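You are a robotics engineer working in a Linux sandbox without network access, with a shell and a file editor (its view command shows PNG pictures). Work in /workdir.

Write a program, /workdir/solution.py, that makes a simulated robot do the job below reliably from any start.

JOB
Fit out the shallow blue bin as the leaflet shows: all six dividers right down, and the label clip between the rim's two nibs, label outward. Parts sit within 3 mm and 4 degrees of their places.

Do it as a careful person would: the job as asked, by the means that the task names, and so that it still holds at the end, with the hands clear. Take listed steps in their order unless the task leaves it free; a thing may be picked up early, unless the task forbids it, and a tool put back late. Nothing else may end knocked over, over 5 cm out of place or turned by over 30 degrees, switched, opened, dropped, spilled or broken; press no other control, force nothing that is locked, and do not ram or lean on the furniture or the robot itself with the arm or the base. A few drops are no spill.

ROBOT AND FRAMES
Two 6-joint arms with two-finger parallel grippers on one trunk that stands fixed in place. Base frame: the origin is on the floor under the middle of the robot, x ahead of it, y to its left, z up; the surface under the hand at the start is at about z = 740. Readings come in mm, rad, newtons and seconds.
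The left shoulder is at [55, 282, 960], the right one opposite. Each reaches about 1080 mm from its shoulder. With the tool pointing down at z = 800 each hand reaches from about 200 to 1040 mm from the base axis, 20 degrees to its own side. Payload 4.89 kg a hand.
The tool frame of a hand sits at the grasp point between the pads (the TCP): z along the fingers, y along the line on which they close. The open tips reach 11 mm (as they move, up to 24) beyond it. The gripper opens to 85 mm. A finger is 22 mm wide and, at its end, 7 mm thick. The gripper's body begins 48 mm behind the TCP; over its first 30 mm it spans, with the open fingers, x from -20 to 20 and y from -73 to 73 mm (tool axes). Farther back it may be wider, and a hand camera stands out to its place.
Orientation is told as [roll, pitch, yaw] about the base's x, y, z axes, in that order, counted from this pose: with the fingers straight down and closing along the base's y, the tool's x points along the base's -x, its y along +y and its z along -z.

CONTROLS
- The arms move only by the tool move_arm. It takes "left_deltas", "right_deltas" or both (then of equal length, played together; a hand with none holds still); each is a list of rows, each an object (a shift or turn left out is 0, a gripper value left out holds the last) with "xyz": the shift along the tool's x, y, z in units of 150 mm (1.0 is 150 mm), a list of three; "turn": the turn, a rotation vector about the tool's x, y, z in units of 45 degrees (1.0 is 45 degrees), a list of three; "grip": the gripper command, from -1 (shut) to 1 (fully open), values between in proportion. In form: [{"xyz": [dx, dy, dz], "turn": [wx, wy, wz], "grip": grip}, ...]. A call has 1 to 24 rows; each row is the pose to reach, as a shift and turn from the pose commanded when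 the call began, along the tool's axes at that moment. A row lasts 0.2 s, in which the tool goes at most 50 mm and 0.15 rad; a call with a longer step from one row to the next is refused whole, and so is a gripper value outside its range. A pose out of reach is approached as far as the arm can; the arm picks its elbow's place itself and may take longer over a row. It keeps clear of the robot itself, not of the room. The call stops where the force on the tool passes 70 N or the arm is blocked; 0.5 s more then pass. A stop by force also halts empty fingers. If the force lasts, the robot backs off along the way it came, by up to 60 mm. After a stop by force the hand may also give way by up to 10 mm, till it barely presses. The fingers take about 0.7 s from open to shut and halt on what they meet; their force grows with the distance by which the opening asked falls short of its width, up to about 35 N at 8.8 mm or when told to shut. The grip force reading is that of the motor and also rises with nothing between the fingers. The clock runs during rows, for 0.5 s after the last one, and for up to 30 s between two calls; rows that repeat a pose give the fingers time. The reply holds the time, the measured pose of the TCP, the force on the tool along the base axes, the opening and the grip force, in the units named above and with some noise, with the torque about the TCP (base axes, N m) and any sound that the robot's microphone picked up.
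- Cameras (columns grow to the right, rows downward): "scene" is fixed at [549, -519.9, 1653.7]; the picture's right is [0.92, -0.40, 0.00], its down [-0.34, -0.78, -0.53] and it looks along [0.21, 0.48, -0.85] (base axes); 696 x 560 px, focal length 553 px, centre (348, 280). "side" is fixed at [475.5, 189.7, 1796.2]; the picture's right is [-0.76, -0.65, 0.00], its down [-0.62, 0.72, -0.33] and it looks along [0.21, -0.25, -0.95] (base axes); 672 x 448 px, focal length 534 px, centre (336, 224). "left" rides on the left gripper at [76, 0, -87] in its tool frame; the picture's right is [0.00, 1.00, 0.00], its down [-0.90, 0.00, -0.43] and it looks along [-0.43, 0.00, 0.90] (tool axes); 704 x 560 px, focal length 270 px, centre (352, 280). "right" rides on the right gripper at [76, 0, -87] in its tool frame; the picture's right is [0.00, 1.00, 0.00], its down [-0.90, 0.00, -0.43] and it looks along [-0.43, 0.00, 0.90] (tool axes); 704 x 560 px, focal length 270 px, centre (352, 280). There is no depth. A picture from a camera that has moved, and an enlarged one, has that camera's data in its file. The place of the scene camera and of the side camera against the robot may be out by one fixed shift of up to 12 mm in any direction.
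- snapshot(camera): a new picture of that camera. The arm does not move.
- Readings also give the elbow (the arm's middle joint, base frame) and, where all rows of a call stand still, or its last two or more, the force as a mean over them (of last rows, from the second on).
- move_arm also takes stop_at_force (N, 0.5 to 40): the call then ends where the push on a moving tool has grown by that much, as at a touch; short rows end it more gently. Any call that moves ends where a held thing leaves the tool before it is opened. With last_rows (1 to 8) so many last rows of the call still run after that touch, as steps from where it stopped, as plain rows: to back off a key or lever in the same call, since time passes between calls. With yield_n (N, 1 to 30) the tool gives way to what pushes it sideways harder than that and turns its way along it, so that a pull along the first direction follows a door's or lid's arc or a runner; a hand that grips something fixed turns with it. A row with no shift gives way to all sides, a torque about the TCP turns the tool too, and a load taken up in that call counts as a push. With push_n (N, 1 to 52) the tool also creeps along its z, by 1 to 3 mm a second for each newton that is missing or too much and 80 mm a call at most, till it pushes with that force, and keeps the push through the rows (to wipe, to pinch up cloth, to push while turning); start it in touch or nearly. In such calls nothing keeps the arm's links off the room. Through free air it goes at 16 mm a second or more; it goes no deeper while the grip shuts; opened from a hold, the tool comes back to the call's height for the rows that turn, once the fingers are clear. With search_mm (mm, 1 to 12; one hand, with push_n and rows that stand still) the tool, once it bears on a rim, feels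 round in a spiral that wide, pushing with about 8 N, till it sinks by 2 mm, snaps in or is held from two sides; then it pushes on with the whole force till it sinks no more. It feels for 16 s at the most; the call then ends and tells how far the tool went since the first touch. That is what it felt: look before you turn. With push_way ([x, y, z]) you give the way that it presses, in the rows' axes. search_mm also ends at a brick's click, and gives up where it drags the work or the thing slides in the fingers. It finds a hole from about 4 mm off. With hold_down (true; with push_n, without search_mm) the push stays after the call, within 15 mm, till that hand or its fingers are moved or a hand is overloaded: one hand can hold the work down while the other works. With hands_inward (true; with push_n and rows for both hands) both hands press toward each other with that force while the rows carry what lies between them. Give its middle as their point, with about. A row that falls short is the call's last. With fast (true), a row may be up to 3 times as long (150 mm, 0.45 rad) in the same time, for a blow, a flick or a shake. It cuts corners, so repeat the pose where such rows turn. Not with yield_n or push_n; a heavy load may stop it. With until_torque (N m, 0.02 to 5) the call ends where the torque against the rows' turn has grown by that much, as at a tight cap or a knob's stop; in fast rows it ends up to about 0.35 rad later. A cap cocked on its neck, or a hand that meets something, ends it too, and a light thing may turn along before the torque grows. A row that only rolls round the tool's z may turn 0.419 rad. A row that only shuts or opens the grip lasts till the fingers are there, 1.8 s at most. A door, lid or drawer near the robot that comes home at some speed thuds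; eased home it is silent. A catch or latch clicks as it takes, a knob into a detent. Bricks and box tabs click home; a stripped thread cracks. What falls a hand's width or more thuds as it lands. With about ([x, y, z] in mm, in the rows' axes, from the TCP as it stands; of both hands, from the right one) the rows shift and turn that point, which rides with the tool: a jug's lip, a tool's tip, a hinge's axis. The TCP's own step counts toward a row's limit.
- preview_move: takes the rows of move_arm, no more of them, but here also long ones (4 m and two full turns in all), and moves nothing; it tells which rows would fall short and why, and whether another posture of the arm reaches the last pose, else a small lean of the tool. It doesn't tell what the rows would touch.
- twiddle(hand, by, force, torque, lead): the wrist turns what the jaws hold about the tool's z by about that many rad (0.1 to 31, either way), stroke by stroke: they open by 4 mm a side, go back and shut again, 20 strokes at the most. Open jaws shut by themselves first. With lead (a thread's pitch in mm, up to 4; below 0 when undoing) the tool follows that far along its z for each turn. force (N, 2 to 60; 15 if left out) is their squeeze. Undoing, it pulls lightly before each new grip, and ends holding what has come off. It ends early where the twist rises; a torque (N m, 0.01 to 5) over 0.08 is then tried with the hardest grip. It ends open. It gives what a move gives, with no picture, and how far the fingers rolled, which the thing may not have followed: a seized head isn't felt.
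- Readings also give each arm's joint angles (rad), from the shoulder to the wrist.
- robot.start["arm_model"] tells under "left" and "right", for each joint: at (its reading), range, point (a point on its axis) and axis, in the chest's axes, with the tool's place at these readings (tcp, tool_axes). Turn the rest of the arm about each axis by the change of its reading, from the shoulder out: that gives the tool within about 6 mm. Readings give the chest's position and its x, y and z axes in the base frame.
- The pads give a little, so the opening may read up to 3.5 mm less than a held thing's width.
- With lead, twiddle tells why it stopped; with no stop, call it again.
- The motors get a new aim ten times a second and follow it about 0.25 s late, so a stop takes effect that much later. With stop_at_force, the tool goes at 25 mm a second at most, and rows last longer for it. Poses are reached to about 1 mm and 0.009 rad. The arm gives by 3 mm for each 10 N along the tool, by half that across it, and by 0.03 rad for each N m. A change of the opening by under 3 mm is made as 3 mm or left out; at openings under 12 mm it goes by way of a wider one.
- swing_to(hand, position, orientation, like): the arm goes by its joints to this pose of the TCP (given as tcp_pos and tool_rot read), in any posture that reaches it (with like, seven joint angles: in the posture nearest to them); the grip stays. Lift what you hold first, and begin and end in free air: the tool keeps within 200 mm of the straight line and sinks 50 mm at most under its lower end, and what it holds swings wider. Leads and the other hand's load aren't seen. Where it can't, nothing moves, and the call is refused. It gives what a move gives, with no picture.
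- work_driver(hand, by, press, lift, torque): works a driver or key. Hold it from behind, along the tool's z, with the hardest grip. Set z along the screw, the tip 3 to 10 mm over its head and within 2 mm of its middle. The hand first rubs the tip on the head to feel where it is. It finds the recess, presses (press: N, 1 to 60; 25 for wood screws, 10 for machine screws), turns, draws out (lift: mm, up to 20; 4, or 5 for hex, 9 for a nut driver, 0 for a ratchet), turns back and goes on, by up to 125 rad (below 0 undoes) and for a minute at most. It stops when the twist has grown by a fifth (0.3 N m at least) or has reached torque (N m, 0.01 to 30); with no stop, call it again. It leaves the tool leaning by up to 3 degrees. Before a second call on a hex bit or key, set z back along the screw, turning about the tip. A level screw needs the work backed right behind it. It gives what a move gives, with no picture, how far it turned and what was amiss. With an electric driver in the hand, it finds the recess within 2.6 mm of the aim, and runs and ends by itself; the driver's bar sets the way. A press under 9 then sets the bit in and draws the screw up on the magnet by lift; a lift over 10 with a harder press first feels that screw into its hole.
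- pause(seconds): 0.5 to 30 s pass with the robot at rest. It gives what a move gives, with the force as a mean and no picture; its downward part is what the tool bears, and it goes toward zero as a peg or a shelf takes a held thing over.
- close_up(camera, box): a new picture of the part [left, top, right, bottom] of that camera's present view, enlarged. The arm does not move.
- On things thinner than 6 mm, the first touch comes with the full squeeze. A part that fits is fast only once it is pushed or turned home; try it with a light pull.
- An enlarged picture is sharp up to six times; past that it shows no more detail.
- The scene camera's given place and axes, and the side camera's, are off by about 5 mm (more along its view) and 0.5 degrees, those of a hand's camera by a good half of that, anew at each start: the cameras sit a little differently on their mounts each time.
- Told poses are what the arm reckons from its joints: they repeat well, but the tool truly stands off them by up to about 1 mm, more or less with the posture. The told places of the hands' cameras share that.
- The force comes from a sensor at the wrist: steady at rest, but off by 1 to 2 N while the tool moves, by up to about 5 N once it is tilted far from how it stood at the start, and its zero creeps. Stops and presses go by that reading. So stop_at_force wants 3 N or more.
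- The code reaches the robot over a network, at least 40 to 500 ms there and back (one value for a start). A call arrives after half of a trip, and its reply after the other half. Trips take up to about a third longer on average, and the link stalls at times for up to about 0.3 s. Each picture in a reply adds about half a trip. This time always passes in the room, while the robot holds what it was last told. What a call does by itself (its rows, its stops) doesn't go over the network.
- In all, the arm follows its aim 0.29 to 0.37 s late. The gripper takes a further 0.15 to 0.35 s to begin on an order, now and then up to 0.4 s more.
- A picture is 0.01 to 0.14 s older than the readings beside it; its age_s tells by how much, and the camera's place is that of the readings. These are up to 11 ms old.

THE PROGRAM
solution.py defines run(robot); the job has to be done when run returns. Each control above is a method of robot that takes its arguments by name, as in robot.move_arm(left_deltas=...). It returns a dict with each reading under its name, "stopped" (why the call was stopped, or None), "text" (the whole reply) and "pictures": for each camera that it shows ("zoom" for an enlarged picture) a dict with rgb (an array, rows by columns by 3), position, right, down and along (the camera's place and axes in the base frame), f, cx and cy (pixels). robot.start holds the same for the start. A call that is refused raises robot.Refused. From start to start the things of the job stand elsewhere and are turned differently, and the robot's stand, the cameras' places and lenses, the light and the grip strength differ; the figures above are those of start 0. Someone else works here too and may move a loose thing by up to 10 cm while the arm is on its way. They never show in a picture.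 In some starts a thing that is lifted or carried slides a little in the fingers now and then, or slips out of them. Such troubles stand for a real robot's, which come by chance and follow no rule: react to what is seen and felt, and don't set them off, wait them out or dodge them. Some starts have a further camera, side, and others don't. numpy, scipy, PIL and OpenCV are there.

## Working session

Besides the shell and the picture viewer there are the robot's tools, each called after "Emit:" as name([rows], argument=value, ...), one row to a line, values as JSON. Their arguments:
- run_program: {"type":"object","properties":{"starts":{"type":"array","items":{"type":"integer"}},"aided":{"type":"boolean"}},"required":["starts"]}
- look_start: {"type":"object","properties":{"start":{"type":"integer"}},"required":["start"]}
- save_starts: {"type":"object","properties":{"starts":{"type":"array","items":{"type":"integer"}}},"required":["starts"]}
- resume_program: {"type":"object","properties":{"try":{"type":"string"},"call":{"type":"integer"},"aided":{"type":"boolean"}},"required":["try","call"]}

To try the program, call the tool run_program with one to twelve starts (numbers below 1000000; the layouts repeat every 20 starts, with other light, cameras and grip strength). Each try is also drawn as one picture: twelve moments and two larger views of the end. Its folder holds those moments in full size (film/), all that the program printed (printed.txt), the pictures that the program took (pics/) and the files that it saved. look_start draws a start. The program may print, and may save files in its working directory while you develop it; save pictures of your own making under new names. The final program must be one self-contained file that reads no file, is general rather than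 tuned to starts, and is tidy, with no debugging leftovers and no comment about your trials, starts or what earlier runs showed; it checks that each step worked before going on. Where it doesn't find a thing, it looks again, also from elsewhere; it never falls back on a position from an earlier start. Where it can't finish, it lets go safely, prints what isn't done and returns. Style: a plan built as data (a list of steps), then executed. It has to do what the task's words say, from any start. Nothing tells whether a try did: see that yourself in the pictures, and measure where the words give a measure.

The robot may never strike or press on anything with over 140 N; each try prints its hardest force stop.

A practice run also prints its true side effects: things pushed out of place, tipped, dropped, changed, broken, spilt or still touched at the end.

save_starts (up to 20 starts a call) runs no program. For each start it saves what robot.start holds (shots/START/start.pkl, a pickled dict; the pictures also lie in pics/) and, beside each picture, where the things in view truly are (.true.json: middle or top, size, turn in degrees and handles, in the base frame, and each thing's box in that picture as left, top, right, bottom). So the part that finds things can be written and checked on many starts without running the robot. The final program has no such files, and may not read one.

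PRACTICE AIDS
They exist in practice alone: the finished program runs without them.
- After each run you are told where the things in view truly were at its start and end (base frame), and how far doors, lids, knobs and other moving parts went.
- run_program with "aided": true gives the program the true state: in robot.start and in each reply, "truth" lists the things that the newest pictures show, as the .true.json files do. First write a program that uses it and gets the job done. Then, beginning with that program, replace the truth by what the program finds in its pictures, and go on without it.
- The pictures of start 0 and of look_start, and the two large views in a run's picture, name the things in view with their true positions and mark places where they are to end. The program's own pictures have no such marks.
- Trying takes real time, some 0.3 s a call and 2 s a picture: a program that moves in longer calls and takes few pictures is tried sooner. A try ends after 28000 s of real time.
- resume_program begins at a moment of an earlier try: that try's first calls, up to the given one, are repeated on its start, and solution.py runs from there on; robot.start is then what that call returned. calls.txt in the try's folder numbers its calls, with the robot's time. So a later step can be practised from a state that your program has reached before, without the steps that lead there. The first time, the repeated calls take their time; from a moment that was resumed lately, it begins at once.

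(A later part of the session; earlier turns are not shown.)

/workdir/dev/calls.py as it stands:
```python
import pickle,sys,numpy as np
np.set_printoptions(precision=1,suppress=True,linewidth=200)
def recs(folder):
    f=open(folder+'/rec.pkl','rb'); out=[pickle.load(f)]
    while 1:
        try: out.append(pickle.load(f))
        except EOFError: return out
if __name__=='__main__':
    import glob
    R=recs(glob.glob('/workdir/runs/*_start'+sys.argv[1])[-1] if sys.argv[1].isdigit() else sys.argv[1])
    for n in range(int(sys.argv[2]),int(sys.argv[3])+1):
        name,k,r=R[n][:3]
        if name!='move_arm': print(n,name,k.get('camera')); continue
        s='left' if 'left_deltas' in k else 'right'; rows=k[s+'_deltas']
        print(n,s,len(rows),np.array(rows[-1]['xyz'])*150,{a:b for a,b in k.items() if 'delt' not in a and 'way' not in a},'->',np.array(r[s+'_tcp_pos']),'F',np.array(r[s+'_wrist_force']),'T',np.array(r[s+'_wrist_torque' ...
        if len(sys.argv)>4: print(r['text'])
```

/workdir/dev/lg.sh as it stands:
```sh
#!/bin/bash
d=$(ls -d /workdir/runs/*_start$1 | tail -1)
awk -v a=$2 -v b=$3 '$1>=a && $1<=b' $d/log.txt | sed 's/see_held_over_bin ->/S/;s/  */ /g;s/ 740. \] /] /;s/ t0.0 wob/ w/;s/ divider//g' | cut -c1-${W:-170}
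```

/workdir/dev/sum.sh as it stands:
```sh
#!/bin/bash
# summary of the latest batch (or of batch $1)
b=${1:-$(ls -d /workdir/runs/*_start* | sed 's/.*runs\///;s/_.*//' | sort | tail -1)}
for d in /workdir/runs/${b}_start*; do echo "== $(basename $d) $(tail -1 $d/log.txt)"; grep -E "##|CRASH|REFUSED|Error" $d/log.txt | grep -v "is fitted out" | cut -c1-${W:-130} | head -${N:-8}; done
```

```bash
cd /workdir && N=9 W=150 dev/sum.sh; dev/lg.sh 101 105 140 | cut -c1-190; echo; dev/lg.sh 103 135 196 | cut -c1-190 | head -30
```

```text
== 013_start100 220 cpu 37 s, 290 MB
 65 ## fit long divider 1: the long divider did not enter its place
178 ## fit short divider 4: the short divider did not enter its place
== 013_start101 194 cpu 39 s, 269 MB
175 ## fit short divider 4: the short divider cannot be seated as it is held
188 ## fit short divider 4: the right hand has no clear way
188 ## fit short divider 4: the right hand has no clear way
188 ## fit short divider 4: the right hand has no clear way
188 ## fit short divider 4: the right hand has no clear way
188 ## fit short divider 4: the right hand has no clear way
188 ## fit short divider 4: the right hand has no clear way
188 ## fit short divider 4: the right hand has no clear way
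188 ## fit short divider 4: the right hand has no clear way
== 013_start102 262 cpu 40 s, 306 MB
145 ## fit short divider 3: the short divider did not enter its place
149 ## fit short divider 3: the short divider cannot be seated as it is held
189 ## fit short divider 4: the short divider cannot be seated as it is held
== 013_start103 196 cpu 40 s, 289 MB
171 ## fit short divider 4: the short divider slipped out of the fingers
196 ## fit short divider 4: the right hand has no clear way
196 ## fit short divider 4: the right hand has no clear way
196 ## fit short divider 4: the right hand has no clear way
196 ## fit short divider 4: the right hand has no clear way
196 ## fit short divider 4: the right hand has no clear way
196 ## fit short divider 4: the right hand has no clear way
196 ## fit short divider 4: the right hand has no clear way
196 ## fit short divider 4: the right hand has no clear way
== 013_start104 234 cpu 30 s, 294 MB
== 013_start105 203 cpu 32 s, 291 MB
== 013_start106 157 cpu 45 s, 269 MB
 80 ## fit long divider 2: the long divider did not come between the fingers
 87 ## fit long divider 2: the long divider lies where no hand can grip it
102 ## fit long divider 2: the long divider did not come between the fingers
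108 ## fit long divider 2: the long divider lies where no hand can grip it
114 ## fit long divider 2: the long divider lies where no hand can grip it
120 ## fit long divider 2: the long divider lies where no hand can grip it
126 ## fit long divider 2: the long divider lies where no hand can grip it
132 ## fit long divider 2: the long divider lies where no hand can grip it
138 ## fit long divider 2: the long divider lies where no hand can grip it
== 013_start107 200 cpu 34 s, 295 MB
== 013_start108 211 cpu 36 s, 297 MB
 85 ## fit long divider 2: the long divider did not enter its place
== 013_start109 210 cpu 35 s, 292 MB
168 ## fit short divider 4: the short divider did not enter its place
== 013_start110 265 cpu 63 s, 272 MB
 79 ## fit long divider 2: the long divider slipped out of the fingers
164 ## fit short divider 3: the short divider slipped out of the fingers
190 ## fit short divider 4: the short divider lies where no hand can grip it
197 ## fit short divider 4: the short divider lies where no hand can grip it
204 ## fit short divider 4: the short divider lies where no hand can grip it
210 ## fit short divider 4: the short divider lies where no hand can grip it
217 ## fit short divider 4: the short divider lies where no hand can grip it
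224 ## fit short divider 4: the short divider lies where no hand can grip it
231 ## fit short divider 4: the short divider lies where no hand can grip it
== 013_start111 208 cpu 32 s, 294 MB
109 take_hold -> opening 2.8 off [-0.3 -0.1 -0.1] F [ 0.8 -1.9 0.3]
110 line_up (right, short 1, [-85.2 0. 34. ] y90.0 t0.0)
115 S [ 2.6 -0. 21.3] p9.4 r0.2 rel [-85.6 -2.1 132. ] y90.1 t0.6 bin [842. 99.1] y-22.1 w [0.8 0.7] 0.95/0.98 0.89/0.95 0.88/1.00
120 has_pivoted -> False rel [-85.6 -0.3 86.4] y90.2 t0.4 0.89/0.93
121 > right [762.5 130.2 796.4] F [1.8 0.6 1.1] the force on the tool change
122 > right [762.7 130.4 796.3] F [-2.2 -1.8 15.6] push 
123 release short[763.2 131.4 774.8] y68.2 t0.4
125 slide_bin -> False of 0 shift [-20.1 -8.1 1.2] y-47.9 t0.7
125 grasp_thing (short[ 861.2 -174.1 775.4] y-179.8 t0.2, right, G([ 2.1 0. 22.1] z[-0.17, 0.0, -0.98] w3 o23 c0.01))
130 take_hold -> opening 2.8 off [-0.4 -0.5 -0. ] F [ 0.5 -1.6 0.7]
131 line_up (right, short 2, [-28.4 0. 34. ] y-90.0 t0.0)
135 S [ 2.3 0.1 22.2] p-9.9 r0.2 rel [-28. -0.9 131.6] y-90.0 t0.5 bin [842. 99.2] y-22.1 w [0.7 0.7] 0.93/0.97 0.87/1.00
140 has_pivoted -> False rel [-28.5 -0.8 86.6] y-90.0 t0.3 0.90/0.97

139 has_pivoted -> False rel [-29.2 0.2 86.9] y-89.9 t0.2 0.84/0.98
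140 > right [809.4 50.6 797.1] F [ 0. -0.4 0.2] the force on the tool change
141 > right [809.7 50.8 797.1] F [-3.3 -2.4 15.1] push 
142 release short[810.3 51.7 775.6] y-115.1 t0.2
144 slide_bin -> False of 0 shift [1.1 0.4 1.8] y-23.7 t0.7
144 grasp_thing (short[ 810.6 -324.5 775.2] y-179.9 t0.2, right, G([-2.1 0. 22.1] z[0.17, 0.0, -0.98] w3 o23 c0.01))
149 take_hold -> opening 3.2 off [-0.3 -0.2 -0.1] F [-0. -1.4 0.1]
150 line_up (right, short 3, [28.4 0. 34. ] y90.0 t0.0)
154 S [ 0.5 0.2 22.9] p9.9 r-0.2 rel [ 30.8 2.3 130.1] y90.1 t0.1 bin [835.8 39.7] y-25.2 w [1.2 0.8] 0.82/0.96 0.93/0.96
159 has_pivoted -> False rel [27.7 -0.1 87.1] y90.0 t0.1 0.83/0.94
160 > right [859.5 23.9 797.2] F [ 0. -1.1 0.8] the force on the tool change
161 > right [859.7 23.9 797.1] F [-2.3 -1.8 14.9] push 
162 release short[861.8 28.1 774.7] y64.8 t0.2
164 slide_bin -> False of 0 shift [1.1 0.4 1.8] y-23.7 t0.7
164 grasp_thing (short[ 810.6 -374.5 775.1] y-179.9 t0.3, right, G([-4.2 0. 21.5] z[0.34, 0.0, -0.94] w3 o23 c0.13))
169 take_hold -> opening 2.8 off [ 0. -0.2 -0.1] F [ 0.3 -0.9 0.2]
170 line_up (right, short 4, [85.2 0. 34. ] y90.0 t0.0)
171 > right [ 839.8 -274.9 894.1] F [ 0.1 -0.6 -0.6] the held thing left the tool
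171 ## fit short 4: the short slipped out of the fingers
171 find_parts (short)
178 find_dividers -> (short[ 826.7 -313.9 763. ] y169.6 t89.9) 0.76/1.00 0.76/1.00
178 slide_bin -> False of 0 shift [1.1 0.4 1.8] y-23.7 t0.7
178 grasp_thing (short[ 826.7 -313.9 763. ] y169.6 t89.9, right, G([0. 9.1 0. ] z[-0.0, -1.0, 0.0] w60 o72 c0.35))
183 take_hold -> opening 60.0 off [-0.3 -0.8 -0.1] F [ 0.4 -0.3 0.1]
184 hand_over (right, short 4)
184 choose_handover -> (G([83.2 0. 0. ] z[-1.0, 0.0, -0.0] w3 o23 c-0.03), [ 756. -320.7 909.8] y135.0 t90.0) 
190 choose_handover -> (G([83.2 0. 0. ] z[-1.0, 0.0, -0.0] w3 o23 c-0.03), [ 756. -318.8 908.8] y135.5 t89.8) 0.87/1.00
194 release short[ 756.1 -318.9 909.3] y135.5 t89.9
196 hand_over (left, short 4)
196 choose_handover -> (G([-4.2 0. 21.5] z[0.34, 0.0, -0.94] w3 o23 c0.13), [ 756. -260.7 921.2] y120.0 t35.0) 0.85/1.00
```

```bash
cd /workdir && dev/lg.sh 101 163 200 | cut -c1-190 | uniq | awk '!s[$0]++' | head -30; echo; dev/lg.sh 103 196 200 | cut -c1-190 | awk '!s[$0]++' | head; echo;  dev/lg.sh 106 66 110 | cut -c1-190 | awk '!s[$0]++' | head -30; python dev/calls.py 106 74 80 | cut -c1-200; python dev/calls.py 106 94 102 | cut -c1-200;  echo; dev/lg.sh 110 160 200 | cut -c1-190 | awk '!s[$0]++' | head -30
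```

```text
163 release short[868.8 88.7 774.8] y-112.0 t0.1
165 slide_bin -> False of 0 shift [-20.1 -8.1 1.2] y-47.9 t0.7
165 grasp_thing (short[ 861.4 -274.7 770.2] y-179.9 t2.6, right, G([ 6.5 0. 30.4] z[-0.53, 0.0, -0.85] w3 o23 c0.43))
170 take_hold -> opening 3.1 off [ 0.3 -0. -0.6] F [1.6 2.5 0.9]
171 line_up (right, short 4, [85.2 0. 34. ] y-90.0 t0.0)
175 S [ 7.8 -0.4 24.9] p-32.0 r0.0 rel [ 85. 1. 137.7] y-90.0 t0.3 bin [842. 97.9] y-22.1 w [1.8 0.9] 0.92/0.83 0.90/1.00
175 ## fit short 4: the short cannot be seated as it is held
175 hand_over (right, short 4)
175 choose_handover -> (G([83.2 0. 0. ] z[-1.0, 0.0, 0.0] w3 o23 c-0.03), [ 822. -142.1 938.6] y120.0 t61.0) 
182 choose_handover -> (G([83.2 0. 0. ] z[-1.0, 0.0, 0.0] w3 o23 c-0.03), [ 822.5 -140.5 939.5] y120.2 t61.0) 0.85/1.00
186 release short[ 822.5 -140.6 939.6] y120.2 t61.0
188 hand_over (left, short 4)
188 choose_handover -> (G([-6.5 0. 30.4] z[0.53, 0.0, -0.85] w3 o23 c0.43), [ 822. -142.1 914.8] y100.0 t29.0) 0.67/0.95
188 ## fit short 4: the right hand has no clear way
188 choose_handover -> (G([-6.5 0. 30.4] z[0.53, 0.0, -0.85] w3 o23 c0.43), [ 822. -142.1 914.8] y100.0 t29.0) 
188 put_down (left)
190 > left [682.2 13.5 906.6] F [ 1.3 0.1 -0.5] the force on the tool change
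190 release short[702.7 -21.1 833.7] y120.7 t61.1
194 ## Not done: fit short 4; fit label clip; put the bin back where it stood; check the fitted bin
194 cpu 39 s, 269 MB

196 hand_over (left, short 4)
196 choose_handover -> (G([-4.2 0. 21.5] z[0.34, 0.0, -0.94] w3 o23 c0.13), [ 756. -260.7 921.2] y120.0 t35.0) 0.85/1.00
196 ## fit short 4: the right hand has no clear way
196 choose_handover -> (G([-4.2 0. 21.5] z[0.34, 0.0, -0.94] w3 o23 c0.13), [ 756. -260.7 921.2] y120.0 t35.0) 
196 put_down (left)
196 ## take the hands clear: the right hand has no clear way
196 ## Not done: fit short 4; fit label clip; put the bin back where it stood; check the fitted bin; take the hands clear
196 cpu 40 s, 289 MB

 67 has_pivoted -> False rel [ 0.8 -31.4 86.7] y-179.8 t0.3 0.94/1.00
 68 > left [855.2 108.7 801.1] F [-0.4 -1. 0.7] the force on the tool change
 69 > left [855.1 108.6 801. ] F [-1.3 -0.5 13.7] push 
 70 release long[854.6 108.2 774.7] y37.4 t0.3
 72 slide_bin -> False of 0 shift [0. 0. 0.] y0.0 t0.0
 72 grasp_thing (long[928.2 286.3 743. ] y-161.8 t87.5, left, G([127.8 -17.9 0. ] z[-0.0, 1.0, 0.0] w60 o72 c2.33))
 76 > left [807. 246.4 757.4] F [-0.8 0. 0.3] the force on the tool change
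 78 > left [808.1 246.2 766.4] F [ 0.5 -2. 4.7] the force on the tool passed
 80 ## fit long 2: the long did not come between the fingers
 80 find_parts (long)
 87 find_dividers -> (long[929.5 284.7 743. ] y19.2 t92.7) 0.87/1.00 0.77/1.00 0.77/1.00
 87 slide_bin -> False of 0 shift [0. 0. 0.] y0.0 t0.0
 87 ## fit long 2: the long lies where no hand can grip it
 87 find_parts (long)
 94 find_dividers -> (long[929.3 285.2 743.1] y-160.9 t87.4) 0.89/1.00 0.84/1.00 0.83/1.00
 94 slide_bin -> False of 0 shift [0. 0. 0.] y0.0 t0.0
 94 grasp_thing (long[929.3 285.2 743.1] y-160.9 t87.4, left, G([127.8 -17.9 0. ] z[-0.0, 1.0, 0.0] w60 o72 c2.33))
 98 > left [808.3 243.8 757.6] F [-1.2 -0.6 0.9] the force on the tool change
102 ## fit long 2: the long did not come between the fingers
102 find_parts (long)
108 find_dividers -> (long[933.3 277.6 741.5] y19.8 t90.0) 0.88/1.00 0.85/1.00 0.85/1.00
108 slide_bin -> False of 0 shift [0. 0. 0.] y0.0 t0.0
108 ## fit long 2: the long lies where no hand can grip it
108 find_parts (long)
74 left 13 [-0.3  2.1 61.1] {'stop_at_force': 5} -> [806.4 248.9 805.8] F [-0.4 -0.2  0.6] T [ 5. -9.  3.] o 72.2 
75 snapshot left
76 left 11 [ 0.4  0.1 52.4] {'stop_at_force': 4} -> [807.  246.4 757.4] F [-0.8  0.   0.3] T [ -2. -12.   1.] o 72.2 STOP
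77 left 1 [ 0.   0.  -2.9] {} -> [807.  246.6 760.5] F [-0.7 -0.1 -0.6] T [  3. -11.   1.] o 72.2 
78 left 3 [ 0. -0.  0.] {} -> [808.1 246.2 766.4] F [ 0.5 -2.   4.7] T [20. -2.  0.] o 31.1 STOP
79 left 3 [ 0. -0.  0.] {} -> [807.8 246.5 763.8] F [-1.1 -0.1 -0.6] T [  1. -16.   1.] o 72.2 
80 left 5 [  1.   1. -42.] {} -> [805.1 248.8 805.6] F [-0.8 -0.6 -0.1] T [ 11. -10.   0.] o 72.2 
94 snapshot left
95 left 15 [  16.6 -125.1  127.8] {} -> [807.7 246.2 866.4] F [ 0.  -0.1 -0.1] T [2. 1. 0.] o 72.2 
96 left 13 [ 0.4  2.6 60.6] {'stop_at_force': 5} -> [807.8 246.1 805.9] F [-0.4  0.2  0.4] T [-3. -7.  2.] o 72.2 
97 snapshot left
98 left 11 [ 0.4 -0.  52.5] {'stop_at_force': 4} -> [808.3 243.8 757.6] F [-1.2 -0.6  0.9] T [  7. -15.   4.] o 72.2 STOP
99 left 1 [-0.   0.  -2.9] {} -> [808.2 243.9 760.4] F [-0.6 -0.6  0.3] T [ 7. -9.  2.] o 72.2 
100 left 3 [0. 0. 0.] {} -> [809.4 244.1 766.8] F [-0.1  0.  11.4] T [ 13. -17.   0.] o 0.0 
101 left 3 [0. 0. 0.] {} -> [809.2 243.9 766.6] F [-0.6 -0.9 -0.5] T [14. -7.  1.] o 72.2 
102 left 4 [  0.6   0.6 -39.3] {} -> [806.8 246.2 799.3] F [ 0.  -0.1 -0.1] T [2. 1. 0.] o 72.2 

161 take_hold -> opening 3.1 off [-0.1 0.7 0.2] F [0.3 1.2 0.8]
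162 line_up (right, short 3, [28.4 0. 34. ] y90.0 t0.0)
164 > right [ 773. -173.3 894.5] F [-0.2 -0.3 0.9] the held thing left the tool
164 ## fit short 3: the short slipped out of the fingers
164 find_parts (short)
170 find_dividers -> (short[ 764.4 -179.1 752.1] y179.9 t110.6) 0.92/0.97 0.91/1.00 0.91/1.00
170 slide_bin -> False of 0 shift [0. 0. 0.] y0.0 t0.0
170 grasp_thing (short[ 758.5 -375.3 775.8] y179.9 t0.4, right, G([ 0. 0. 22.2] z[-0.0, 0.0, -1.0] w3 o23 c-0.03))
175 take_hold -> opening 2.9 off [ 0.2 0.9 -0.3] F [0.1 0.4 0.6]
176 line_up (right, short 3, [28.4 0. 34. ] y90.0 t0.0)
180 S [-0. -0.3 23.7] p-0.3 r0.0 rel [ 28.5 -0.4 131.3] y89.9 t0.4 bin [806.9 21.4] y115.4 w [1. 0.5] 0.94/0.94 0.91/1.00
185 has_pivoted -> False rel [29.4 0.1 86.8] y90.3 t0.3 0.91/0.91
186 > right [794.6 47.8 798.5] F [-0.8 -0.7 2.3] the force on the tool change
187 > right [794.4 47.8 798.4] F [-3.5 -2.5 15.3] push 
188 release short[794.2 47.4 774.5] y-154.3 t0.1
190 slide_bin -> False of 0 shift [0. 0. 0.] y0.0 t0.0
190 ## fit short 4: the short lies where no hand can grip it
190 find_parts (short)
197 find_dividers -> (short[ 764.5 -179.5 751.5] y-0.2 t109.5) 0.92/0.94 0.92/1.00 0.87/1.00
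197 slide_bin -> False of 0 shift [0. 0. 0.] y0.0 t0.0
197 ## fit short 4: the short lies where no hand can grip it
197 find_parts (short)
```

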